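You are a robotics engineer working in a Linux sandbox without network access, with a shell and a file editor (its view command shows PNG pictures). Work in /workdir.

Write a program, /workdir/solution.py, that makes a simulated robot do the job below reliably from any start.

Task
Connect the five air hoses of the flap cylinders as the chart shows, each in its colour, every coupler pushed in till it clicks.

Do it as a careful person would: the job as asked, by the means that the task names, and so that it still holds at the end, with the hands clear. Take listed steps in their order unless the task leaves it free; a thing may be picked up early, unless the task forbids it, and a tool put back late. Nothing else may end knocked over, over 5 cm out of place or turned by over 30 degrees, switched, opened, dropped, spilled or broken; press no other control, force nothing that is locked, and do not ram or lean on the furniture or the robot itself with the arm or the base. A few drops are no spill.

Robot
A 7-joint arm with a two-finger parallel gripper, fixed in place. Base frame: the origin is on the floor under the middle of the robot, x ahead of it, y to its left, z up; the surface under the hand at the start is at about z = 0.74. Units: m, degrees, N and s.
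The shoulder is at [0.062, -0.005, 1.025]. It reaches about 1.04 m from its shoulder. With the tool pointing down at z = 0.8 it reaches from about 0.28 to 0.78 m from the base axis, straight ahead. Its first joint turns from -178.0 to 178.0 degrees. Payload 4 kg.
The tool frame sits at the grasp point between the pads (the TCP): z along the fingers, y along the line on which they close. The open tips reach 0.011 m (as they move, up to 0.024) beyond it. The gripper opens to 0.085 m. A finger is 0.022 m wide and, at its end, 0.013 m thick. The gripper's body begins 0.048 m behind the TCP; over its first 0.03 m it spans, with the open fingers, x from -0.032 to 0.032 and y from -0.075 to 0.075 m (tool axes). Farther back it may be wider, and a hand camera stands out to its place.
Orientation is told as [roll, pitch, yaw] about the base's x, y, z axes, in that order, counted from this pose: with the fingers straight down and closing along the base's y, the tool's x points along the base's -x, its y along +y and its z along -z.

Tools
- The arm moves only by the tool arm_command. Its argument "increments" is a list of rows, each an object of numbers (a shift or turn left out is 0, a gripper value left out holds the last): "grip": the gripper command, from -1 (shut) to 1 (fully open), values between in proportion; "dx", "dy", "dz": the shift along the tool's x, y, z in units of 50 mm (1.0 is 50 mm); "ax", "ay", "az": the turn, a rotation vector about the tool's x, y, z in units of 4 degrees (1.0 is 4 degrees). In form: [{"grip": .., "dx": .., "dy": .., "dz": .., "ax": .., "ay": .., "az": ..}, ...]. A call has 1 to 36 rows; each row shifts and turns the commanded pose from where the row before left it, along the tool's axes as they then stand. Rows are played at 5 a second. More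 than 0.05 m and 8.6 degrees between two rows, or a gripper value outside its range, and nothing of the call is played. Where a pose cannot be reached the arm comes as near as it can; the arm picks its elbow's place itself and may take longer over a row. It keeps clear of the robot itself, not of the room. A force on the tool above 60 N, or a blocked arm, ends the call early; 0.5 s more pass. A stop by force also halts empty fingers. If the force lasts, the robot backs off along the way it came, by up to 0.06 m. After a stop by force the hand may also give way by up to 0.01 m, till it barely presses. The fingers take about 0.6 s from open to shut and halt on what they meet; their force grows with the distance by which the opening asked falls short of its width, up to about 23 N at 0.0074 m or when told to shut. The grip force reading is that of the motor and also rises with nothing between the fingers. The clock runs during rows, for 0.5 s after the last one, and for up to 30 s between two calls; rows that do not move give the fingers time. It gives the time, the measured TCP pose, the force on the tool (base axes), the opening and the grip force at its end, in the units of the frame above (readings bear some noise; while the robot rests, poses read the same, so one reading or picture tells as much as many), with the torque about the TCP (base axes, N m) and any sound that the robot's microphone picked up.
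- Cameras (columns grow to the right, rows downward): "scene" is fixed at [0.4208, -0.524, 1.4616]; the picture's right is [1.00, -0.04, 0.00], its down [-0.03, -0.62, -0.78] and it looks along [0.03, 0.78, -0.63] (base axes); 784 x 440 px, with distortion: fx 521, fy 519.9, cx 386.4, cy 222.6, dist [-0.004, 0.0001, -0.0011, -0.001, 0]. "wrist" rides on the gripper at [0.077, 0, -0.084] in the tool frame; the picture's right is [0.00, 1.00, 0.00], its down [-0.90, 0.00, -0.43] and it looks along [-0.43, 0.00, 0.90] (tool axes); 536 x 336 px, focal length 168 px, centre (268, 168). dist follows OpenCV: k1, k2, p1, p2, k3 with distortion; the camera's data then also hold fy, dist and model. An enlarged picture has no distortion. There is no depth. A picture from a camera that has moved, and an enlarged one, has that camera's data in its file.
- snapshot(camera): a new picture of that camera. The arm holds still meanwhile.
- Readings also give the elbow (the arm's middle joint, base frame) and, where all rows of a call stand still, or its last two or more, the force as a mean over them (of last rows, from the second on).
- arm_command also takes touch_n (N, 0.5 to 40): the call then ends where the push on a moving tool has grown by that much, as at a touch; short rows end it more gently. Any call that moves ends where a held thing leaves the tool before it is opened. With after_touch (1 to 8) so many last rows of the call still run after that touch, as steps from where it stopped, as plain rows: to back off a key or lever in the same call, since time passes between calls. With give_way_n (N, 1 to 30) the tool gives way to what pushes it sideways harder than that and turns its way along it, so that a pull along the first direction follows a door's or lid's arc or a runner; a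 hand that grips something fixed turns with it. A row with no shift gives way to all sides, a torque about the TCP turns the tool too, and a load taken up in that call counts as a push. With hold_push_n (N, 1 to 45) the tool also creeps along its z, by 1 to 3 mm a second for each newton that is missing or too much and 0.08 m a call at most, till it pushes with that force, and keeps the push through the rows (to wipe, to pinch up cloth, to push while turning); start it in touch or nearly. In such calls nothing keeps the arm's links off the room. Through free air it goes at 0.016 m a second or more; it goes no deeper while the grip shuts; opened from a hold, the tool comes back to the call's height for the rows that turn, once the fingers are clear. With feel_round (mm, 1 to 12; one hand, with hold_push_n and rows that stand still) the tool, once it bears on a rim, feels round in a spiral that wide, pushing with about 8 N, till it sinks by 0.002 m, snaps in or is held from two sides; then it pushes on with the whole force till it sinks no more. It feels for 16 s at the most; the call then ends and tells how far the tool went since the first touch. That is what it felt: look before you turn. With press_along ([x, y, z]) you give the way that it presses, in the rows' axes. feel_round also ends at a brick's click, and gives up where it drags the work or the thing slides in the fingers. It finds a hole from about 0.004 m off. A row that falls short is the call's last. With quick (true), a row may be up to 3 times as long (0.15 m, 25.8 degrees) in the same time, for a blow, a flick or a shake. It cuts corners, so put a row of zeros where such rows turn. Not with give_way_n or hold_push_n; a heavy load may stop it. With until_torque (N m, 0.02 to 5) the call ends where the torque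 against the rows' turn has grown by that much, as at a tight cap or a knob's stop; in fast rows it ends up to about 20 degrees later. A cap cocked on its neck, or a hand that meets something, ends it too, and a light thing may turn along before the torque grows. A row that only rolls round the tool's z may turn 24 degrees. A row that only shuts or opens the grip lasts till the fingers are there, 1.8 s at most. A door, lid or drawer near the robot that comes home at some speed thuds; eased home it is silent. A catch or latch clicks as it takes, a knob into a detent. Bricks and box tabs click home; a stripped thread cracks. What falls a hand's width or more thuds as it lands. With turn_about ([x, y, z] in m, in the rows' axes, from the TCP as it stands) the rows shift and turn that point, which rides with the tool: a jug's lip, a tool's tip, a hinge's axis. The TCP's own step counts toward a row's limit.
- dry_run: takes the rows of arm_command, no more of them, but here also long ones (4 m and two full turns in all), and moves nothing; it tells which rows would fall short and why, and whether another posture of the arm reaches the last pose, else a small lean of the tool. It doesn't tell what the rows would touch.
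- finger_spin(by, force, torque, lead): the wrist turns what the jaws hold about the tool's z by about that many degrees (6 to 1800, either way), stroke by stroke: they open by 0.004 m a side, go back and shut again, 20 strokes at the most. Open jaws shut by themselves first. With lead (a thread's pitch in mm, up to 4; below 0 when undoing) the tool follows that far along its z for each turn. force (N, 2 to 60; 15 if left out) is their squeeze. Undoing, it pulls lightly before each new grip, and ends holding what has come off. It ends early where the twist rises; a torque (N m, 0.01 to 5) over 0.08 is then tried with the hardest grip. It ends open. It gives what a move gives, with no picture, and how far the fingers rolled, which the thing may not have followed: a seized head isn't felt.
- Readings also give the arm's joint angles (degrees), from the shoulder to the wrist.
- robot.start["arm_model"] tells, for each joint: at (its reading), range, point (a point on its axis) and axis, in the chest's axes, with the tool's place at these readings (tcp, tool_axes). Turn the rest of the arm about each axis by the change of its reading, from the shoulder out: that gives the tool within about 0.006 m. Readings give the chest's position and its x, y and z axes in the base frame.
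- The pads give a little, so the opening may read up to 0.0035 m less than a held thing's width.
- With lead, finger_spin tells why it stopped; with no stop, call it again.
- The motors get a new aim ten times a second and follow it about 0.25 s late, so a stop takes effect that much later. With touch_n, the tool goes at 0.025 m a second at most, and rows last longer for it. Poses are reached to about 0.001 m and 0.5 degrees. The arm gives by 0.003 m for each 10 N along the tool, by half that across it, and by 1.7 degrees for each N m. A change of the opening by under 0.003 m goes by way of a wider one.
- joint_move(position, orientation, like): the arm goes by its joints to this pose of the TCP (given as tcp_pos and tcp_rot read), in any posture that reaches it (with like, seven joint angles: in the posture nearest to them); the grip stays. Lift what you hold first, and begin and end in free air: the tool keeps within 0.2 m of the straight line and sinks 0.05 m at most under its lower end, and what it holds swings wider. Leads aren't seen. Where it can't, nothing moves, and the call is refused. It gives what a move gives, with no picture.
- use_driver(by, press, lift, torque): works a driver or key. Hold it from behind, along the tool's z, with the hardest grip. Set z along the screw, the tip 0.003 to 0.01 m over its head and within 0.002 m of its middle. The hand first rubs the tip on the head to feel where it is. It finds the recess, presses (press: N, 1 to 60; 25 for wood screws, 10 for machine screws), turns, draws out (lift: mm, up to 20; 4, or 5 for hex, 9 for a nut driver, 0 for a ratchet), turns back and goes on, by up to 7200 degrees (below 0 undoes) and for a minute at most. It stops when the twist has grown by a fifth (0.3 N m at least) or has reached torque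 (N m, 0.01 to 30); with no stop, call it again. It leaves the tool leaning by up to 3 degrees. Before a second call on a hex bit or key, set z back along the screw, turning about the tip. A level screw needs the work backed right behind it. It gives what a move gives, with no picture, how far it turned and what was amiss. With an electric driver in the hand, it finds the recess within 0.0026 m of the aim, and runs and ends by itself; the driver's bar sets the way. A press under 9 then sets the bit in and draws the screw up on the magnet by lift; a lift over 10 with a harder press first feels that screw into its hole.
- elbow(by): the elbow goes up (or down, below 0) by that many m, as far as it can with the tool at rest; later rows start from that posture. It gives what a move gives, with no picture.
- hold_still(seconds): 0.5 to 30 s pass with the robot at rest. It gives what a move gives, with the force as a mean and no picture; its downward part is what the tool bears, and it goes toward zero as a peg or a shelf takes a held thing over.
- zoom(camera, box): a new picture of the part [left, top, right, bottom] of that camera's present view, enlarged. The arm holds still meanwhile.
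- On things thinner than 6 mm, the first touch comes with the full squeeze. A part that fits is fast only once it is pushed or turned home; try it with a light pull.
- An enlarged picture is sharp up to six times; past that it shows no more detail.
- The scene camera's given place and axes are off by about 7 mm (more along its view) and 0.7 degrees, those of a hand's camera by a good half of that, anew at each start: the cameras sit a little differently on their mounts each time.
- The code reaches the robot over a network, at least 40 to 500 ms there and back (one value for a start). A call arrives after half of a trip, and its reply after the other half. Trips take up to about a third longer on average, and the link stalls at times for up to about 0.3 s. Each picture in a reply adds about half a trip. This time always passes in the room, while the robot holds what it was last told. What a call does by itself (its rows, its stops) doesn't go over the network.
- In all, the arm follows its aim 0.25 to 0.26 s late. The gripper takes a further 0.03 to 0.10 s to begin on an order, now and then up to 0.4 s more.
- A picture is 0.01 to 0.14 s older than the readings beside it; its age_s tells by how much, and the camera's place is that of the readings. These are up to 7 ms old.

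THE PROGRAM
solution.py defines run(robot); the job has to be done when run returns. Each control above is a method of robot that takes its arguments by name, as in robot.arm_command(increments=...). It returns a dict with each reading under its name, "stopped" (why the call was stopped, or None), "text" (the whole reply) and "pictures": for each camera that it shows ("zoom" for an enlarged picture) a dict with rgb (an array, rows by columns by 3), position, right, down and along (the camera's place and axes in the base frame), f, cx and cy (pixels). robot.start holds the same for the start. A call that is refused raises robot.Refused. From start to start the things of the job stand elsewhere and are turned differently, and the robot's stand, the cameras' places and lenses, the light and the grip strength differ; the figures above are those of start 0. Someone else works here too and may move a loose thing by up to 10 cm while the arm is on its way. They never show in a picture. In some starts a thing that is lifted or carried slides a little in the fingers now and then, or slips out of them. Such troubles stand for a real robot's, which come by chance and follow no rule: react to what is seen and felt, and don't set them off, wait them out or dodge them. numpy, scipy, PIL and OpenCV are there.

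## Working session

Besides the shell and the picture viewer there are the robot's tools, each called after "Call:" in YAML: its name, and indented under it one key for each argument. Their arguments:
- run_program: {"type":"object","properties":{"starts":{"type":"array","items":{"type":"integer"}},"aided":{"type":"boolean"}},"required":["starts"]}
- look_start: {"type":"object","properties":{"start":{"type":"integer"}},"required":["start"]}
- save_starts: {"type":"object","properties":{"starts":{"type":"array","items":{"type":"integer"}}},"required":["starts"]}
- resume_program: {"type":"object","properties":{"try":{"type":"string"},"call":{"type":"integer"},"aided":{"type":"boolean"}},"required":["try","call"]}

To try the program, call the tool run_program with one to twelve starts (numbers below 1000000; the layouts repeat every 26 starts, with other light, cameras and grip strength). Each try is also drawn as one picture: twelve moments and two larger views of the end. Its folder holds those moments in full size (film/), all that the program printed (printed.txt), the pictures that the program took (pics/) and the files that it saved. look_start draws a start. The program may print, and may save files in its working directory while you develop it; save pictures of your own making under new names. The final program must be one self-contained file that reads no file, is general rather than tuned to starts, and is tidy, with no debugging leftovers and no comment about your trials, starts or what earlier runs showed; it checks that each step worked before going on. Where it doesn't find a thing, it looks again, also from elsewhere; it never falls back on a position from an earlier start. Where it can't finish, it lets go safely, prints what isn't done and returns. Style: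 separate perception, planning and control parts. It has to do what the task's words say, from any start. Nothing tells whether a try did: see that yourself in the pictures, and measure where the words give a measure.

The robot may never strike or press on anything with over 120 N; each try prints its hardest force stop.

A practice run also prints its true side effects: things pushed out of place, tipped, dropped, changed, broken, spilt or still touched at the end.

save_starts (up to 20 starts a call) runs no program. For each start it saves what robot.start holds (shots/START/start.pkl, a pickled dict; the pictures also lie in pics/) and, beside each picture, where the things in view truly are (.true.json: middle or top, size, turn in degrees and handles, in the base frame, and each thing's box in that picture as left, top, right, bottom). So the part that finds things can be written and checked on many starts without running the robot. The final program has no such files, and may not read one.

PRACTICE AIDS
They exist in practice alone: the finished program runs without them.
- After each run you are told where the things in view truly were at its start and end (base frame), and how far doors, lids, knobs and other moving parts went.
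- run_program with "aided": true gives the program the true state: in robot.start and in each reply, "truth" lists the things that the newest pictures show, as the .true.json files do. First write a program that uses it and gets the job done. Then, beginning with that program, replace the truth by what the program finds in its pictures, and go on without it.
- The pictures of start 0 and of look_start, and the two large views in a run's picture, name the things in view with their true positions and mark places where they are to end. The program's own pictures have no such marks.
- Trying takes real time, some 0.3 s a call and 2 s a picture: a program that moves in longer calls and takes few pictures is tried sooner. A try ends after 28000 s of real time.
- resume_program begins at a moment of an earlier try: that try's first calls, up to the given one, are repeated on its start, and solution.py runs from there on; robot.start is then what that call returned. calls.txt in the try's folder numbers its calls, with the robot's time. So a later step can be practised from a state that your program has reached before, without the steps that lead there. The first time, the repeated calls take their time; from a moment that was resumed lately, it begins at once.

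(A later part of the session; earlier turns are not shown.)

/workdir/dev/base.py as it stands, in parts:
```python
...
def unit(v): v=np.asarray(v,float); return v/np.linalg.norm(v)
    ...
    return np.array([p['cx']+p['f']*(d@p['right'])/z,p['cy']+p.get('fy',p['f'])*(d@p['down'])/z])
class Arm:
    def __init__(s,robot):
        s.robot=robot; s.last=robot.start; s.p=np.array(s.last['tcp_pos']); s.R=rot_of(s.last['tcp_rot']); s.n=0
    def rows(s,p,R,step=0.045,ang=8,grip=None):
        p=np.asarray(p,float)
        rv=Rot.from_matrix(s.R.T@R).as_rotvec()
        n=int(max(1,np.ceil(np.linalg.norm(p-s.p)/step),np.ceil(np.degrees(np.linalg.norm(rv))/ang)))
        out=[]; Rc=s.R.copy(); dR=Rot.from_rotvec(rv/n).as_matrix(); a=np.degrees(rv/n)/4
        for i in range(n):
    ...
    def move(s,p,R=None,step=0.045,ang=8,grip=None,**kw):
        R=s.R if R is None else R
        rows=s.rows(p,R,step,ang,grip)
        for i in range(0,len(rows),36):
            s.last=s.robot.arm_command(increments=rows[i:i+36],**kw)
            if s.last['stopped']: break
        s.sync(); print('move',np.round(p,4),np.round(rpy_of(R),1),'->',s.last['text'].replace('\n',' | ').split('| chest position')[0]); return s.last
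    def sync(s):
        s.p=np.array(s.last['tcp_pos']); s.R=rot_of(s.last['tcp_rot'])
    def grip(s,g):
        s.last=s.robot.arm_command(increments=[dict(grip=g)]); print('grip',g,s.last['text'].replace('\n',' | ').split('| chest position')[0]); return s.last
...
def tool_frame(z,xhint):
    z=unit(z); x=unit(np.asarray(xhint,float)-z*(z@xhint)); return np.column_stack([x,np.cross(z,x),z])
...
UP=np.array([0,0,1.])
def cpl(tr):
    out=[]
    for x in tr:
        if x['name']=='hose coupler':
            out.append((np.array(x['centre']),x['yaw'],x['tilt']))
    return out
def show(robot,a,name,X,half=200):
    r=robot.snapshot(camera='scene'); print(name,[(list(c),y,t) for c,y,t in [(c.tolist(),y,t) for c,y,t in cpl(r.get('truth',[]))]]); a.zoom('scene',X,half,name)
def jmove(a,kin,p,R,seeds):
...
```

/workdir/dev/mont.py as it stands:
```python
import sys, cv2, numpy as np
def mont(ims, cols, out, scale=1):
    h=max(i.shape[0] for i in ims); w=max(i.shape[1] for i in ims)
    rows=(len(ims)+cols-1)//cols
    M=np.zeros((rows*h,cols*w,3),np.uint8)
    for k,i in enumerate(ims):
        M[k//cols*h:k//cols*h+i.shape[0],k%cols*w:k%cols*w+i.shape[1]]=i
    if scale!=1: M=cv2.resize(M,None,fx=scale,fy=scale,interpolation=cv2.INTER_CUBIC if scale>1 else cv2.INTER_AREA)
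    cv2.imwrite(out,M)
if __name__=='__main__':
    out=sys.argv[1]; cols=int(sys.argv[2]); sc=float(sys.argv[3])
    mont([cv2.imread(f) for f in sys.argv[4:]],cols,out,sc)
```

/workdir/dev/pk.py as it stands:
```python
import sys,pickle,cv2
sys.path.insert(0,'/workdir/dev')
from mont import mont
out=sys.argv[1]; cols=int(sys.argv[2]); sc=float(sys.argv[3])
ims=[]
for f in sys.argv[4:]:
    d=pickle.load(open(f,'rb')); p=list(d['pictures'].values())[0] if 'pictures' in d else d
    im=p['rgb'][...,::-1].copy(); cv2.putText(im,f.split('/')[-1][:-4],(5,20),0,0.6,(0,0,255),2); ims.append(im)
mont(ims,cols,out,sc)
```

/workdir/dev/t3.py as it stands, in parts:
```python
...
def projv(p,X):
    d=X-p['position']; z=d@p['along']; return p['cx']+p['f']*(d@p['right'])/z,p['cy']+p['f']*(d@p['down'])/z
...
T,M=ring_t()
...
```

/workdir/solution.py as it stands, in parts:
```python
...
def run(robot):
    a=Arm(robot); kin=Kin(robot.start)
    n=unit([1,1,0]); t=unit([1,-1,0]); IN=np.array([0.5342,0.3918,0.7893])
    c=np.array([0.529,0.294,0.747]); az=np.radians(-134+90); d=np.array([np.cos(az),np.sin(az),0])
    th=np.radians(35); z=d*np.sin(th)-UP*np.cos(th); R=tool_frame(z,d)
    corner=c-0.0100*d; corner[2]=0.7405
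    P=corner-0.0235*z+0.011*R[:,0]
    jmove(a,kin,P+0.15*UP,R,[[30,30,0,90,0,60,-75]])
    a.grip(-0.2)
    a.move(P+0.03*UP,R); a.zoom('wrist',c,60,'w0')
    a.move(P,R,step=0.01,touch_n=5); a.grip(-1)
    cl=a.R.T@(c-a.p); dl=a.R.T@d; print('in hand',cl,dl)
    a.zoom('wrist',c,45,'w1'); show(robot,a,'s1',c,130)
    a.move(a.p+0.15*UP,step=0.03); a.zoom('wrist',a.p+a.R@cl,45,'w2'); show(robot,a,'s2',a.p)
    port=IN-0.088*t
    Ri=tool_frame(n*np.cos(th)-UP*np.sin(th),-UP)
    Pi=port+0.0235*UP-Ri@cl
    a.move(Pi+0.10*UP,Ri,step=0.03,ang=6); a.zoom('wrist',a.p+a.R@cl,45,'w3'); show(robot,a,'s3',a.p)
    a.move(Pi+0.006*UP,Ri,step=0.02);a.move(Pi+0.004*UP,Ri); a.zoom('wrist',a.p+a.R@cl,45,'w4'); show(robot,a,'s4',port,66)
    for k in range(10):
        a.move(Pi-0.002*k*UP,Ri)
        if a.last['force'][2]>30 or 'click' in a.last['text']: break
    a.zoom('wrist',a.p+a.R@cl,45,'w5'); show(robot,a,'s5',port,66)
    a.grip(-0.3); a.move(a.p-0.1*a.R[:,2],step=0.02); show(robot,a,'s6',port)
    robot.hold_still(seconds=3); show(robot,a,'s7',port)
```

```bash
cd /workdir; python3 - <<'E'
import re
for f in ('dev/base.py','solution.py'):
    s=open(f).read()
    s=s.replace("s.last['text'].replace('\\n',' | ').split('| chest position')[0])","brief(s.last))")
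    s=s.replace("class Arm:","def brief(r):\n    return ' | '.join(l for l in r['text'].split('\\n') if not l.startswith(('chest','elbow','joints allow')))+(' STOP '+str(r['stopped']) if r['stopped'] else '')\nclass Arm:")
    s=s.replace("r=robot.snapshot(camera='scene'); print(name,[(list(c),y,t) for c,y,t in [(c.tolist(),y,t) for c,y,t in cpl(r.get('truth',[]))]])","r=robot.snapshot(camera='scene'); T0=cpl(robot.start['truth']); print(name,[(c.tolist(),y,t) for c,y,t in cpl(r.get('truth',[])) if min(np.linalg.norm(c-o[0]) for o in T0)>0.0015])")
    open(f,'w').write(s)
s=open('solution.py').read()
s=s.replace("c=np.array([0.529,0.294,0.747]); az=np.radians(-134+90)","c=np.array([0.311,0.309,0.747]); az=np.radians(-139+90)").replace("port=IN-0.088*t","port=IN")
open('solution.py','w').write(s)
E
```

```text
(no output)
```

Call:
run_program:
  starts: [0]
  aided: true

```text
start 0: the program ran to its end; ended at 46 s after 48 calls; force stops 0; side effects: none; picture: runs/007_start0/film.png
truly, at the start (base frame, m): air hose middle [0.185, 0.451, 0.744]; hose coupler middle [0.052, 0.586, 0.747], turned 49.0 degrees; hose coupler middle [0.311, 0.309, 0.747], turned -139.0 degrees; air hose middle [0.245, 0.457, 0.744]; hose coupler middle [0.106, 0.586, 0.747], turned 54.0 degrees; hose coupler middle [0.379, 0.322, 0.747], turned -138.0 degrees; air hose middle [0.386, 0.419, 0.744]; hose coupler middle [0.24, 0.54, 0.747], turned 53.0 degrees; hose coupler middle [0.529, 0.294, 0.747], turned -134.0 degrees; air hose middle [0.542, 0.119, 0.745]; hose coupler middle [0.452, 0.286, 0.747], turned 29.0 degrees; hose coupler middle [0.616, -0.055, 0.747], turned -158.0 degrees; air hose middle [0.616, 0.084, 0.744]; hose coupler middle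 [0.474, 0.209, 0.747], turned 53.0 degrees; hose coupler middle [0.747, -0.054, 0.747], turned -143.0 degrees; hose chart middle [0.811, 0.477, 0.873], turned -44.0 degrees
truly, at the end (base frame, m): air hose middle [0.454, 0.437, 0.873]; hose coupler middle [0.357, 0.457, 0.762], turned 77.0 degrees; hose coupler middle [0.534, 0.393, 0.801], turned -135.0 degrees; air hose middle [0.246, 0.457, 0.744]; hose coupler middle [0.106, 0.585, 0.747], turned 72.0 degrees; hose coupler middle [0.379, 0.322, 0.747], turned -141.0 degrees; air hose middle [0.387, 0.421, 0.744]; hose coupler middle [0.529, 0.294, 0.747], turned -136.0 degrees; air hose middle [0.542, 0.119, 0.745]; hose coupler middle [0.452, 0.286, 0.747], turned 29.0 degrees; hose coupler middle [0.616, -0.055, 0.747], turned -158.0 degrees; air hose middle [0.616, 0.084, 0.744]; hose coupler middle [0.474, 0.209, 0.747], turned 53.0 degrees; hose coupler middle [0.747, -0.054, 0.747], turned -143.0 degrees; hose chart middle [0.811, 0.477, 0.873], turned -44.0 degrees
: 22.6 | joint angles: [12.5, 53.1, -31.5, 126.0, -6.2, -48.4, -148.8]
move [0.5186 0.3767 0.8199] [  0. -55.  45.] -> clock: 34.5 | tcp_pos: [0.5185, 0.3769, 0.8214] | tcp_rot: [0.0, -55.5, 45.0] | force: [-1.9, 0.2, 5.9] | ft_torque: [0.1, -0.05, 0.02] | opening: 0.0139 | grasp_force: 22.6 | joint angles: [12.3, 53.4, -31.6, 126.1, -5.8, -48.9, -148.8]
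move [0.5186 0.3767 0.8179] [  0. -55.  45.] -> clock: 35.3 | tcp_pos: [0.5187, 0.3766, 0.8209] | tcp_rot: [0.0, -55.6, 45.5] | force: [0.0, 0.8, 10.0] | ft_torque: [0.17, -0.11, 0.03] | opening: 0.0139 | grasp_force: 22.2 | joint angles: [11.9, 53.7, -31.7, 126.1, -4.9, -48.9, -148.7]
move [0.5186 0.3767 0.8159] [  0. -55.  45.] -> clock: 36.0 | tcp_pos: [0.5188, 0.3774, 0.816] | tcp_rot: [-0.1, -55.0, 44.8] | force: [0.0, 1.3, 10.3] | ft_torque: [0.17, -0.15, 0.0] | opening: 0.0139 | grasp_force: 22.8 | joint angles: [12.8, 54.0, -31.3, 125.7, -6.4, -48.9, -148.6] | heard: snap
move [0.5186 0.3767 0.8139] [  0. -55.  45.] -> clock: 36.8 | tcp_pos: [0.5187, 0.3773, 0.8159] | tcp_rot: [-0.2, -55.0, 45.1] | force: [-0.8, 1.6, 13.3] | ft_torque: [0.25, -0.18, 0.03] | opening: 0.0139 | grasp_force: 22.5 | joint angles: [12.7, 54.0, -31.4, 125.7, -6.2, -48.7, -148.5]
move [0.5186 0.3767 0.8119] [  0. -55.  45.] -> clock: 37.6 | tcp_pos: [0.5187, 0.377, 0.8156] | tcp_rot: [0.2, -55.6, 45.0] | force: [-3.4, -0.6, 19.2] | ft_torque: [0.24, -0.24, 0.02] | opening: 0.0139 | grasp_force: 23.2 | joint angles: [12.1, 54.7, -31.6, 125.9, -5.0, -49.8, -148.6]
move [0.5186 0.3767 0.8099] [  0. -55.  45.] -> clock: 38.4 | tcp_pos: [0.5183, 0.3768, 0.8129] | tcp_rot: [-0.1, -55.0, 45.1] | force: [-3.4, -1.6, 21.6] | ft_torque: [0.26, -0.17, 0.04] | opening: 0.0139 | grasp_force: 22.8 | joint angles: [12.6, 54.6, -31.4, 125.7, -5.9, -49.2, -148.3]
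s5 [([0.534, 0.393, 0.801], -135.0, 1)]
grip -0.3 clock: 40.2 | tcp_pos: [0.5182, 0.3767, 0.8128] | tcp_rot: [0.0, -55.0, 45.0] | force: [-0.1, 0.5, 0.3] | mean force: [-0.02, 0.17, 0.54] | ft_torque: [-0.04, 0.0, 0.01] | opening: 0.0296 | grasp_force: 0.2 | joint angles: [12.4, 54.7, -31.6, 125.8, -5.9, -49.5, -148.2]
move [0.4604 0.3189 0.8703] [ -0.1 -55.   45.1] -> clock: 41.8 | tcp_pos: [0.4616, 0.3174, 0.8573] | tcp_rot: [0.1, -53.3, 44.9] | force: [-0.1, -0.2, 0.5] | ft_torque: [0.04, 0.03, 0.02] | opening: 0.0296 | grasp_force: 0.1 | joint angles: [6.3, 44.6, -35.1, 139.7, -6.5, -50.6, -149.8]
s6 [([0.534, 0.393, 0.801], -135.0, 1)]
s7 [([0.534, 0.393, 0.801], -135.0, 1)]
```

```bash
cd /workdir; R=runs/007_start0; sed -n 4,24p $R/printed.txt | cut -c1-300 | sed 's/| joint angles.*\]//; s/clock: //; s/tcp_//g'; python3 dev/pk.py dev/a.png 5 0.7 $R/w[1-5].pkl; python3 dev/pk.py dev/b.png 2 1 $R/s[2347].pkl; python3 dev/mont.py dev/a.png 1 1 dev/a.png
```

```text
grip -0.2 15.7 | pos: [0.3015, 0.32, 0.916] | rot: [-0.1, 35.1, 130.9] | force: [0.9, -0.2, 0.4] | mean force: [-0.13, 0.15, 0.07] | ft_torque: [-0.02, -0.01, 0.01] | opening: 0.0341 | grasp_force: 0.0 
move [0.3015 0.3199 0.7961] [  0.  35. 131.] -> 16.9 | pos: [0.3014, 0.3197, 0.7947] | rot: [0.3, 34.9, 130.9] | force: [0.5, -0.7, -0.2] | ft_torque: [0.0, -0.03, -0.01] | opening: 0.0341 | grasp_force: 0.1 
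move [0.3015 0.3199 0.7661] [  0.  35. 131.] -> 18.9 | pos: [0.3007, 0.3201, 0.7687] | rot: [-0.2, 35.1, 131.1] | force: [0.3, -0.2, -0.5] | ft_torque: [-0.01, 0.03, -0.01] | opening: 0.0341 | grasp_force: 0.0 
grip -1 19.8 | pos: [0.3006, 0.3201, 0.7685] | rot: [-0.2, 35.1, 131.1] | force: [-0.3, -0.3, 0.1] | mean force: [-0.27, -0.26, -0.31] | ft_torque: [0.0, -0.01, 0.03] | opening: 0.0139 | grasp_force: 22.9 
in hand [-9.44936331e-05 -3.72483234e-04  2.64583130e-02] [0.81814847 0.00375246 0.57499478]
s1 []
move [0.3007 0.3201 0.9187] [ -0.2  35.1 131.1] -> 22.1 | pos: [0.3013, 0.3195, 0.9177] | rot: [-0.3, 34.9, 131.2] | force: [0.3, 0.2, 0.2] | ft_torque: [-0.03, -0.02, 0.02] | opening: 0.0139 | grasp_force: 23.0 
s2 [([0.078, 0.56, 0.749], -48.0, 73), ([0.312, 0.308, 0.896], -156.0, 90)]
move [0.5186 0.3767 0.9279] [  0. -55.  45.] -> 27.1 | pos: [0.519, 0.3771, 0.9276] | rot: [0.2, -54.9, 44.6] | force: [0.1, 0.5, 0.1] | ft_torque: [-0.02, -0.02, -0.02] | opening: 0.0139 | grasp_force: 23.0 
s3 [([0.357, 0.457, 0.762], 76.0, 23), ([0.534, 0.392, 0.912], -135.0, 2)]
move [0.5186 0.3767 0.8339] [  0. -55.  45.] -> 29.2 | pos: [0.519, 0.3779, 0.833] | rot: [0.2, -54.9, 44.8] | force: [0.2, -0.4, 0.3] | ft_torque: [-0.04, -0.03, -0.02] | opening: 0.0139 | grasp_force: 22.9 
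move [0.5186 0.3767 0.8319] [  0. -55.  45.] -> 30.0 | pos: [0.5192, 0.3767, 0.8321] | rot: [-0.5, -55.2, 45.8] | force: [0.1, -0.5, -1.0] | ft_torque: [0.03, 0.0, -0.01] | opening: 0.0139 | grasp_force: 23.0 
s4 [([0.357, 0.457, 0.762], 77.0, 23), ([0.534, 0.392, 0.816], -134.0, 2)]
move [0.5186 0.3767 0.8279] [  0. -55.  45.] -> 31.2 | pos: [0.5178, 0.3759, 0.8282] | rot: [0.1, -54.9, 44.8] | force: [1.1, 0.7, 1.0] | ft_torque: [0.02, -0.05, 0.03] | opening: 0.0139 | grasp_force: 23.3 
move [0.5186 0.3767 0.8259] [  0. -55.  45.] -> 32.0 | pos: [0.5189, 0.3769, 0.8268] | rot: [0.1, -54.9, 44.8] | force: [0.0, 0.7, 1.7] | ft_torque: [0.03, -0.01, 0.0] | opening: 0.0139 | grasp_force: 22.8 
move [0.5186 0.3767 0.8239] [  0. -55.  45.] -> 32.8 | pos: [0.5186, 0.377, 0.8252] | rot: [0.0, -55.1, 44.9] | force: [0.2, -1.0, 3.1] | ft_torque: [-0.01, -0.02, -0.01] | opening: 0.0139 | grasp_force: 23.7 
move [0.5186 0.3767 0.8219] [  0. -55.  45.] -> 33.6 | pos: [0.5186, 0.3769, 0.8224] | rot: [0.0, -55.2, 44.9] | force: [-0.1, -0.3, 4.8] | ft_torque: [0.06, -0.06, -0.02] | opening: 0.0139 | grasp_force: 22.6 
move [0.5186 0.3767 0.8199] [  0. -55.  45.] -> 34.5 | pos: [0.5185, 0.3769, 0.8214] | rot: [0.0, -55.5, 45.0] | force: [-1.9, 0.2, 5.9] | ft_torque: [0.1, -0.05, 0.02] | opening: 0.0139 | grasp_force: 22.6 
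move [0.5186 0.3767 0.8179] [  0. -55.  45.] -> 35.3 | pos: [0.5187, 0.3766, 0.8209] | rot: [0.0, -55.6, 45.5] | force: [0.0, 0.8, 10.0] | ft_torque: [0.17, -0.11, 0.03] | opening: 0.0139 | grasp_force: 22.2 
move [0.5186 0.3767 0.8159] [  0. -55.  45.] -> 36.0 | pos: [0.5188, 0.3774, 0.816] | rot: [-0.1, -55.0, 44.8] | force: [0.0, 1.3, 10.3] | ft_torque: [0.17, -0.15, 0.0] | opening: 0.0139 | grasp_force: 22.8  | heard: snap
move [0.5186 0.3767 0.8139] [  0. -55.  45.] -> 36.8 | pos: [0.5187, 0.3773, 0.8159] | rot: [-0.2, -55.0, 45.1] | force: [-0.8, 1.6, 13.3] | ft_torque: [0.25, -0.18, 0.03] | opening: 0.0139 | grasp_force: 22.5 
```

View /workdir/dev/a.png

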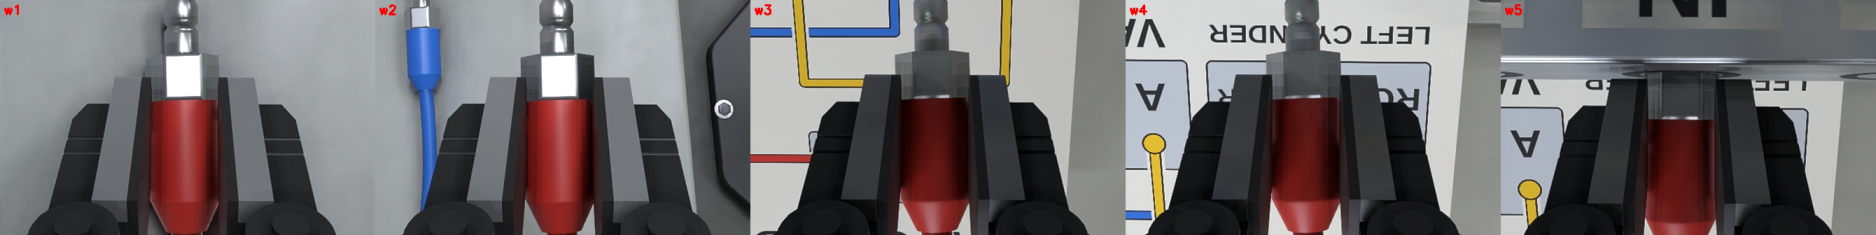

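View /workdir/dev/b.png

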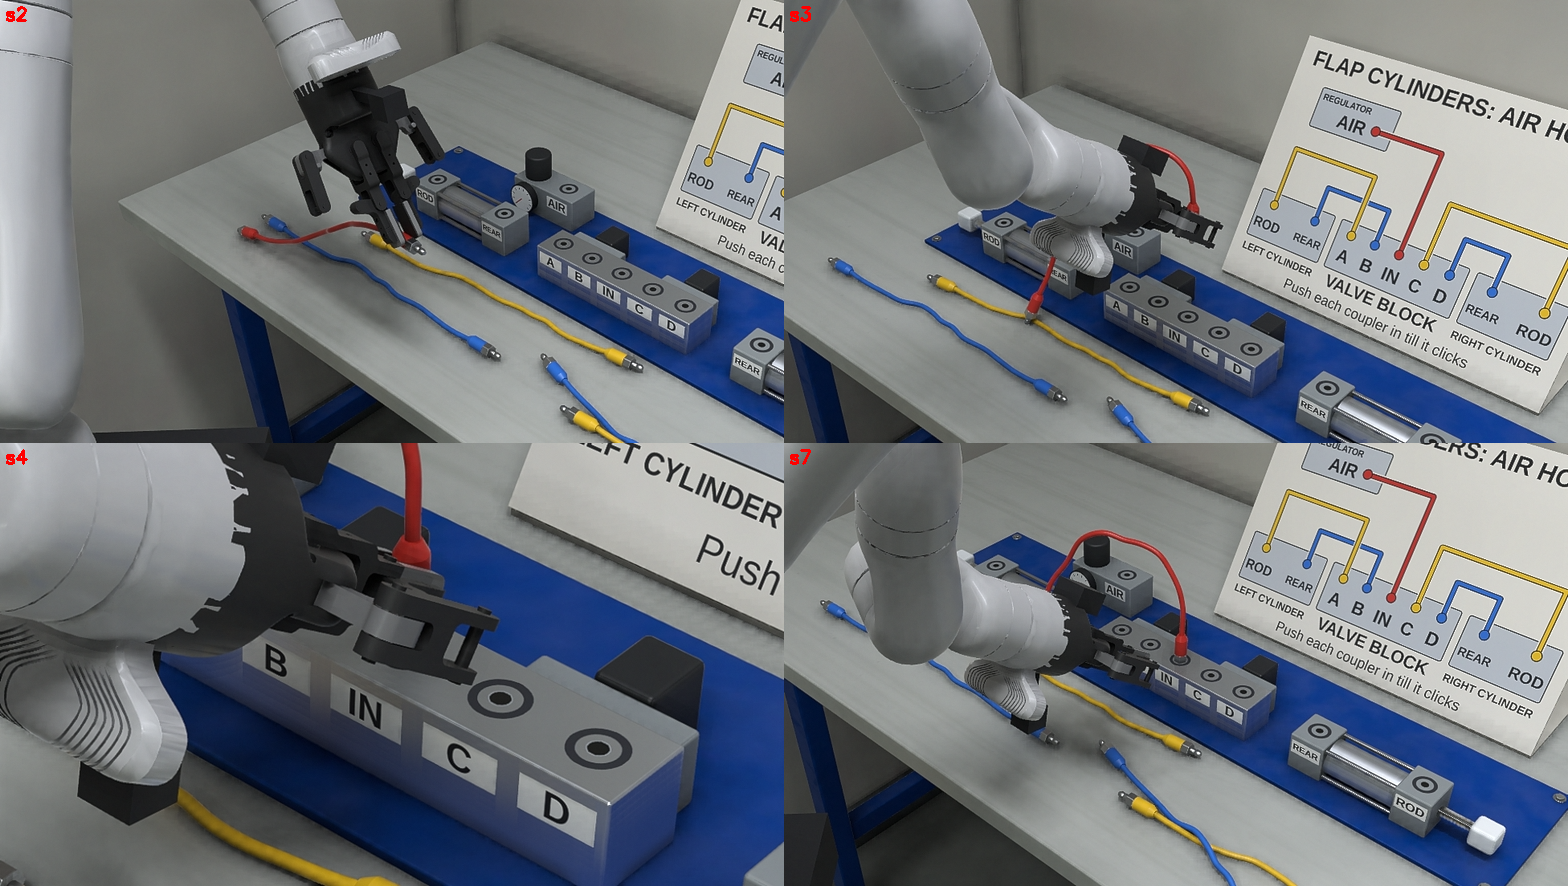

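```bash
cd /workdir; R=runs/007_start0; sed -n 6p $R/printed.txt | cut -c200-; grep -c STOP $R/printed.txt; python3 - <<'E'
import pickle
d=pickle.load(open('runs/007_start0/s7.pkl','rb')); print(d.keys())
E
python3 - <<'E'
import json,numpy as np,pickle
for s in range(26):
    t=json.load(open(f'/workdir/shots/{s}/pics/000_scene.true.json'))
    c,tt,n=pickle.load(open(f'/workdir/shots/{s}/plate.pkl','rb'))
    print(s,[(round(x['centre'][2],3),x['tilt']) for x in t['things'] if x['name']=='hose coupler' and (x['centre'][2]>0.7485 or abs(x['tilt']-90)>2 or x['centre'][2]<0.7455)], 'r', np.round(sorted(np.hypot(x['centre'][0]-.06,x['centre'][1]) for x in t['things'] if x['name']=='hose coupler'),2)[[0,1,-2,-1]])
E
```

```text
0.0341 | grasp_force: 0.0 | joint angles: [81.9, 49.7, 11.0, 102.4, 27.1, 51.5, -143.5]
0
dict_keys(['stopped', 'text', '1.96 times; it has an f, cx and cy of its own', 'truth', 'pictures'])
0 [] r [0.4  0.45 0.59 0.69]
1 [(0.747, 87)] r [0.32 0.37 0.62 0.69]
2 [] r [0.35 0.37 0.7  0.78]
3 [] r [0.4  0.45 0.77 0.81]
4 [(0.753, 92)] r [0.33 0.42 0.63 0.63]
5 [(0.747, 86)] r [0.31 0.33 0.69 0.73]
6 [] r [0.39 0.46 0.65 0.67]
7 [] r [0.44 0.48 0.69 0.79]
8 [] r [0.36 0.4  0.78 0.8 ]
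9 [] r [0.41 0.46 0.68 0.77]
10 [] r [0.4  0.44 0.63 0.68]
11 [] r [0.39 0.44 0.71 0.73]
12 [(0.747, 87)] r [0.29 0.32 0.66 0.7 ]
13 [(0.747, 87), (0.75, 93)] r [0.46 0.48 0.69 0.71]
14 [(0.747, 87)] r [0.42 0.47 0.76 0.77]
15 [(0.749, 73), (0.749, 73)] r [0.41 0.46 0.71 0.83]
16 [] r [0.35 0.42 0.78 0.86]
17 [] r [0.33 0.35 0.73 0.74]
18 [(0.747, 87), (0.748, 84), (0.748, 94), (0.748, 95)] r [0.41 0.44 0.66 0.73]
19 [(0.747, 87)] r [0.35 0.37 0.64 0.66]
20 [(0.753, 91), (0.753, 91)] r [0.38 0.45 0.74 0.77]
21 [(0.747, 86), (0.748, 93), (0.748, 93)] r [0.37 0.41 0.65 0.79]
22 [] r [0.39 0.47 0.66 0.74]
23 [(0.747, 87), (0.771, 71)] r [0.43 0.48 0.7  0.86]
24 [(0.688, 46), (0.748, 85), (0.747, 86)] r [0.33 0.36 0.67 0.74]
25 [] r [0.28 0.36 0.51 0.78]
```

View /workdir/runs/007_start0/film/11_46s.png

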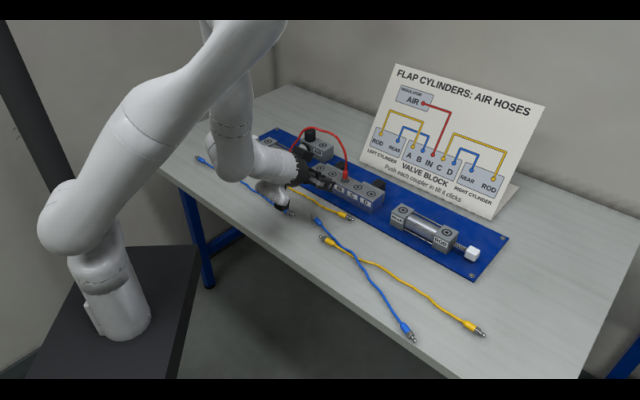

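```bash
cd /workdir; cat runs/007_start0/calls.txt | sed -n 14,26p | tr '\n' ';'; python3 - <<'E'
s=open('dev/base.py').read()
s=s.replace("        s.sync(); print('move'","        if s.last['stopped']: s.sync()\n        else: s.p=np.array(p,float); s.R=R\n        print('move'")
s=s.replace("('chest','elbow','joints allow')","('chest','elbow','joints allow','joint angles','grasp_f','mean')").replace("' | '.join(l for","'|'.join(l.replace('tcp_','').replace(', ',',') for")
open('dev/base.py','w').write(s)
E
cat dev/base.py > solution.py; cat >> solution.py <<'E'
def run(robot):
    a=Arm(robot)
    n=unit([1,1,0]); t=unit([1,-1,0]); IN=np.array([0.5342,0.3918,0.7893])
    print(robot.start['text'], cpl(robot.start['truth']))
    cl=np.array([-0.0001,-0.0004,0.0264]); th=np.radians(35)
    Ri=tool_frame(n*np.cos(th)-UP*np.sin(th),-UP); Pi=IN+0.0235*UP-Ri@cl
    a.move(Pi+0.004*UP,Ri); robot.hold_still(seconds=1)
    def tr():
        r=robot.snapshot(camera='scene'); print('   truth',[((c-IN).round(3).tolist(),y,tt) for c,y,tt in cpl(r['truth']) if np.linalg.norm(c-IN)<0.06])
    for off in [0*t,0.0015*t,0.003*t,-0.0015*n,-0.003*n,0.002*n,0.0045*n]:
        print('OFF',off@t,off@n)
        a.move(Pi+0.004*UP+off,Ri); a.move(Pi-0.008*UP+off,Ri,step=0.002,touch_n=5); tr()
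        a.move(a.p+0.012*UP,step=0.005)
    off=0.003*n
    a.move(Pi+0.002*UP+off,Ri)
    dl=Ri.T@-UP
    a.last=robot.arm_command(increments=[{}]*10,hold_push_n=16,feel_round=5,press_along=[float(v) for v in dl]); a.sync(); print(a.last['text']); tr()
    a.move(a.p+0.008*UP,step=0.001,touch_n=6); tr()
    a.move(a.p+0.0*UP); tr()
    a.grip(-0.4); tr()
E
```

```text
14 22.2 s zoom;15 22.4 s snapshot;16 22.5 s zoom;17 27.1 s arm_command;18 27.2 s snapshot;19 27.3 s zoom;20 27.4 s snapshot;21 27.6 s zoom;22 29.2 s arm_command;23 30.0 s arm_command;24 30.0 s snapshot;25 30.1 s zoom;26 30.3 s snapshot;
```

Call:
resume_program:
  try: "007_start0"
  call: 23
  aided: true

```text
start 0: the program ran to its end; ended at 82 s after 39 calls; force stops 0; side effects: air red hose b is still touched; air red hose is still touched; picture: runs/008_start0/film.png
truly, at the start (base frame, m): air hose middle [0.185, 0.451, 0.744]; hose coupler middle [0.052, 0.586, 0.747], turned 49.0 degrees; hose coupler middle [0.311, 0.309, 0.747], turned -139.0 degrees; air hose middle [0.245, 0.457, 0.744]; hose coupler middle [0.106, 0.586, 0.747], turned 54.0 degrees; hose coupler middle [0.379, 0.322, 0.747], turned -138.0 degrees; air hose middle [0.386, 0.419, 0.744]; hose coupler middle [0.24, 0.54, 0.747], turned 53.0 degrees; hose coupler middle [0.529, 0.294, 0.747], turned -134.0 degrees; air hose middle [0.542, 0.119, 0.745]; hose coupler middle [0.452, 0.286, 0.747], turned 29.0 degrees; hose coupler middle [0.616, -0.055, 0.747], turned -158.0 degrees; air hose middle [0.616, 0.084, 0.744]; hose coupler middle [0.474, 0.209, 0.747], turned 53.0 degrees; hose coupler middle [0.747, -0.054, 0.747], turned -143.0 degrees; hose chart middle [0.811, 0.477, 0.873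], turned -44.0 degrees
truly, at the end (base frame, m): air hose middle [0.397, 0.403, 0.831]; hose coupler middle [0.258, 0.48, 0.751], turned 78.0 degrees; hose coupler middle [0.548, 0.4, 0.808], turned -104.0 degrees; air hose middle [0.246, 0.458, 0.744]; hose coupler middle [0.379, 0.322, 0.747], turned -140.0 degrees; air hose middle [0.387, 0.421, 0.744]; hose coupler middle [0.24, 0.54, 0.747], turned 70.0 degrees; hose coupler middle [0.529, 0.294, 0.747], turned -135.0 degrees; air hose middle [0.542, 0.119, 0.745]; hose coupler middle [0.452, 0.286, 0.747], turned 29.0 degrees; hose coupler middle [0.616, -0.055, 0.747], turned -158.0 degrees; air hose middle [0.616, 0.084, 0.744]; hose coupler middle [0.474, 0.209, 0.747], turned 53.0 degrees; hose coupler middle [0.747, -0.054, 0.747], turned -143.0 degrees; hose chart middle [0.811, 0.477, 0.873], turned -44.0 degrees
0,45.1]|force: [0.2,0.0,-0.3]|ft_torque: [-0.02,-0.03,0.01]|opening: 0.0139
OFF -9.926296575920052e-20 0.004499999999999999
move [0.5218 0.3799 0.8319] [  0. -55.  45.] -> clock: 57.9|pos: [0.5221,0.3785,0.8319]|rot: [0.4,-55.3,45.1]|force: [0.2,0.2,-0.7]|ft_torque: [-0.01,0.03,-0.03]|opening: 0.0139
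move [0.5218 0.3799 0.8199] [  0. -55.  45.] -> clock: 59.6|pos: [0.5225,0.3797,0.8283]|rot: [0.3,-55.4,45.2]|force: [0.8,-1.2,0.6]|ft_torque: [0.01,-0.02,0.05]|opening: 0.0139|stopped in row 6: the force on the tool changed by as much as was asked; the commanded pose now lies on the row's line,as far along as the tool got STOP stopped in row 6: the force on the tool changed by as much as was asked; the commanded pose now lies on the row's line, as far along as the tool got
   truth [([0.004, 0.004, 0.024], -133.0, 7)]
move [0.5225 0.3797 0.8403] [  0.3 -55.4  45.2] -> clock: 60.9|pos: [0.522,0.3797,0.8406]|rot: [0.3,-55.3,45.2]|force: [-0.4,0.4,0.6]|ft_torque: [0.01,-0.01,-0.03]|opening: 0.0139
move [0.5207 0.3789 0.8299] [  0. -55.  45.] -> clock: 61.7|pos: [0.5207,0.3789,0.8292]|rot: [0.3,-54.6,44.7]|force: [0.1,-0.9,-0.2]|ft_torque: [0.02,0.05,0.03]|opening: 0.0139
clock: 77.3
tcp_pos: [0.5216, 0.3846, 0.8123]
tcp_rot: [0.1, -57.7, 47.2]
force: [0.0, 0.5, 0.2]
mean force: [-0.78, -1.07, 7.35]
ft_torque: [0.01, 0.01, -0.02]
opening: 0.0134
grasp_force: 22.9
joint angles: [8.2, 58.8, -35.9, 125.2, -2.6, -51.8, -143.6]
elbow: [0.4182, 0.0433, 1.2474]
joints allow a turn about the tool's z of: [130.0, -360.0]
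the tool went since the first touch: [0.0008, 0.0057, -0.016]
chest position: [0.0, -0.0001, 1.0248]
chest axes: [[1.0, 0.0, 0.0], [0.0, 1.0, 0.0], [0.0, 0.0, 1.0]]
stopped in row 10: it sank and bears again, or is held from two sides; the commanded pose is now the measured one
   truth [([0.006, 0.012, 0.014], -121.0, 49)]
move [0.5216 0.3846 0.8203] [  0.1 -57.7  47.2] -> clock: 79.8|pos: [0.5226,0.3842,0.8207]|rot: [0.1,-57.8,47.2]|force: [-0.5,0.1,-0.9]|ft_torque: [-0.03,-0.03,0.0]|opening: 0.0134
   truth [([0.007, 0.012, 0.023], -121.0, 49)]
move [0.5216 0.3846 0.8203] [  0.1 -57.7  47.2] -> clock: 80.7|pos: [0.5224,0.3842,0.8204]|rot: [0.1,-57.8,47.2]|force: [-0.3,0.6,-0.5]|ft_torque: [0.03,-0.05,0.0]|opening: 0.0134
   truth [([0.007, 0.012, 0.022], -121.0, 49)]
grip -0.4 clock: 82.0|pos: [0.5224,0.3842,0.8203]|rot: [0.1,-57.8,47.2]|force: [-0.4,0.6,-1.3]|ft_torque: [-0.02,-0.01,0.01]|opening: 0.0258
   truth [([0.014, 0.008, 0.019], -104.0, 44)]
```

```bash
cd /workdir; grep -A4 OFF runs/008_start0/printed.txt | grep -v "^--" | grep -v "0.8319\] \[" | sed 's/|ft_torque.*opening/ op/; s/; the commanded.*//; s/\[  0. -55.  45.\] -> clock//' | cut -c1-190
```

```text
OFF 0.0 0.0
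move [0.5186 0.3768 0.8199] : 35.3|pos: [0.5182,0.3771,0.8235]|rot: [0.3,-55.1,44.6]|force: [0.5,-0.2,-2.3] op: 0.0139|stopped in row 7: the force on the tool changed by as much as was asked
   truth [([-0.001, 0.0, 0.019], -135.0, 1)]
move [0.5182 0.3771 0.8355] [  0.3 -55.1  44.6] -> clock: 36.6|pos: [0.5182,0.3767,0.8368]|rot: [0.3,-55.2,44.6]|force: [-0.3,0.9,-0.6] op: 0.0139
OFF 0.0014999999999999998 2.422278143937114e-20
move [0.5196 0.3757 0.8199] : 39.5|pos: [0.5184,0.376,0.8233]|rot: [-0.3,-54.7,45.0]|force: [0.5,0.0,-1.3] op: 0.0139|stopped in row 7: the force on the tool changed by as much as was asked
   truth [([-0.0, -0.001, 0.019], -133.0, 3)]
move [0.5184 0.376  0.8353] [ -0.3 -54.7  45. ] -> clock: 40.9|pos: [0.5188,0.3751,0.8371]|rot: [-0.4,-54.8,45.1]|force: [0.8,-0.5,-1.0] op: 0.0139
OFF 0.0029999999999999996 4.844556287874228e-20
move [0.5207 0.3746 0.8199] : 43.5|pos: [0.5224,0.3729,0.8284]|rot: [0.0,-55.4,45.3]|force: [-0.6,-0.5,1.1] op: 0.0139|stopped in row 6: the force on the tool changed by as much as was asked
   truth [([0.003, -0.003, 0.024], -133.0, 2)]
move [0.5224 0.3729 0.8404] [  0.  -55.4  45.3] -> clock: 44.8|pos: [0.5222,0.3743,0.84]|rot: [0.0,-55.4,45.3]|force: [-0.2,0.1,-0.9] op: 0.0139
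OFF -2.422278143937114e-20 -0.0014999999999999998
move [0.5175 0.3757 0.8199] : 47.7|pos: [0.5179,0.3766,0.8232]|rot: [0.0,-54.6,44.9]|force: [-0.4,-0.5,-0.6] op: 0.0139|stopped in row 7: the force on the tool changed by as much as was aske
   truth [([-0.001, 0.0, 0.019], -133.0, 3)]
move [0.5179 0.3766 0.8352] [ -0.  -54.6  44.9] -> clock: 49.0|pos: [0.5169,0.376,0.8362]|rot: [0.0,-54.7,45.0]|force: [0.0,0.0,0.1] op: 0.0139
OFF -4.844556287874228e-20 -0.0029999999999999996
move [0.5165 0.3746 0.8199] : 52.0|pos: [0.5157,0.3753,0.8242]|rot: [-0.2,-55.0,45.1]|force: [0.3,-0.3,0.7] op: 0.0139|stopped in row 7: the force on the tool changed by as much as was asked
   truth [([-0.002, -0.001, 0.02], -134.0, 7)]
move [0.5157 0.3753 0.8362] [ -0.2 -55.   45.1] -> clock: 53.3|pos: [0.5154,0.375,0.8362]|rot: [-0.3,-55.0,45.1]|force: [0.2,-0.6,-0.5] op: 0.0139
OFF -9.109288346931791e-20 0.0019999999999999996
move [0.52   0.3782 0.8199] : 55.8|pos: [0.5191,0.3781,0.8283]|rot: [-0.2,-55.0,45.1]|force: [0.3,-1.0,0.3] op: 0.0139|stopped in row 6: the force on the tool changed by as much as was asked
   truth [([0.001, 0.002, 0.024], -134.0, 7)]
move [0.5191 0.3781 0.8403] [ -0.2 -55.   45.1] -> clock: 57.1|pos: [0.5197,0.3773,0.8406]|rot: [-0.2,-55.0,45.1]|force: [0.2,0.0,-0.3] op: 0.0139
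OFF -9.926296575920052e-20 0.004499999999999999
move [0.5218 0.3799 0.8199] : 59.6|pos: [0.5225,0.3797,0.8283]|rot: [0.3,-55.4,45.2]|force: [0.8,-1.2,0.6] op: 0.0139|stopped in row 6: the force on the tool changed by as much as was asked
   truth [([0.004, 0.004, 0.024], -133.0, 7)]
move [0.5225 0.3797 0.8403] [  0.3 -55.4  45.2] -> clock: 60.9|pos: [0.522,0.3797,0.8406]|rot: [0.3,-55.3,45.2]|force: [-0.4,0.4,0.6] op: 0.0139
```

```bash
cd /workdir; mkdir -p dev/src; cat > dev/t4.py <<'E'
import pickle,sys,cv2,numpy as np,glob
sys.path.insert(0,'dev')
from base import *
from mont import mont
exec(open('dev/t3.py').read().split("n=np.array([.7071")[0].split("from scipy.optimize import least_squares")[1])
sa,ca=0.4308,0.9024
CAMR=np.array([[0,1,0],[-ca,0,-sa],[-sa,0,ca]]).T
x,X0=pickle.load(open('dev/cal0.pkl','rb'))
def cam(d,x):
    p=dict(d['pictures']['zoom']); C=np.column_stack([p['right'],p['down'],p['along']]); R=C@CAMR.T
    p['position']=p['position']+R@x[:3]; C=R@Rot.from_rotvec(x[3:6]).as_matrix()@R.T@C; p['right'],p['down'],p['along']=C.T; return p
IN=X0['IN']; n=unit([1,1,0]); t=unit([1,-1,0])
def boxes(im,p,B):
    for (u0,u1,v0,v1,z0,z1) in B:
        P=np.array([[u,v,z] for u in (u0,u1) for v in (v0,v1) for z in (z0,z1)]); W=IN+P@np.array([t,n,UP])
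        if ((W-p['position'])@p['along']).min()<0.02: continue
        a,b=projv(p,W); q=np.c_[a,b]*2
        for i in range(8):
            for k in (1,2,4):
                if not i&k: cv2.line(im,tuple(q[i].astype(int)),tuple(q[i|k].astype(int)),(0,255,0),1)
B=[(-.39,.39,-.06,.12,-.0495,-.0435),(-.11,.11,-.021,.021,-.0435,0),(-.325,-.165,-.02,.02,-.0435,0),(.165,.325,-.02,.02,-.0435,0),(-.39,-.36,-.012,.012,-.033,-.008),(.36,.39,-.012,.012,-.033,-.008),
(-.235,-.145,.073,.117,-.0435,0),(-.226,-.194,.079,.111,0,.03),(-.228,-.192,.06,.073,-.03,.008),(-.10,-.03,.021,.042,-.0435,-.004),(.03,.10,.021,.042,-.0435,-.004),(-.08,-.052,.042,.074,-.0435,-.008),(.052,.08,.042,.074,-.0435,-.008)]
ims=[]
for f in ['c1','c5','c6','c4']:
    p=cam(pickle.load(open(f'runs/005_start0/{f}.pkl','rb')),x); im=cv2.resize(p['rgb'][...,::-1],None,fx=2,fy=2); boxes(im,p,B); ims.append(im)
mont(ims,2,'dev/a.png',0.8)
E
python3 dev/t4.py
```

```text
(no output)
```

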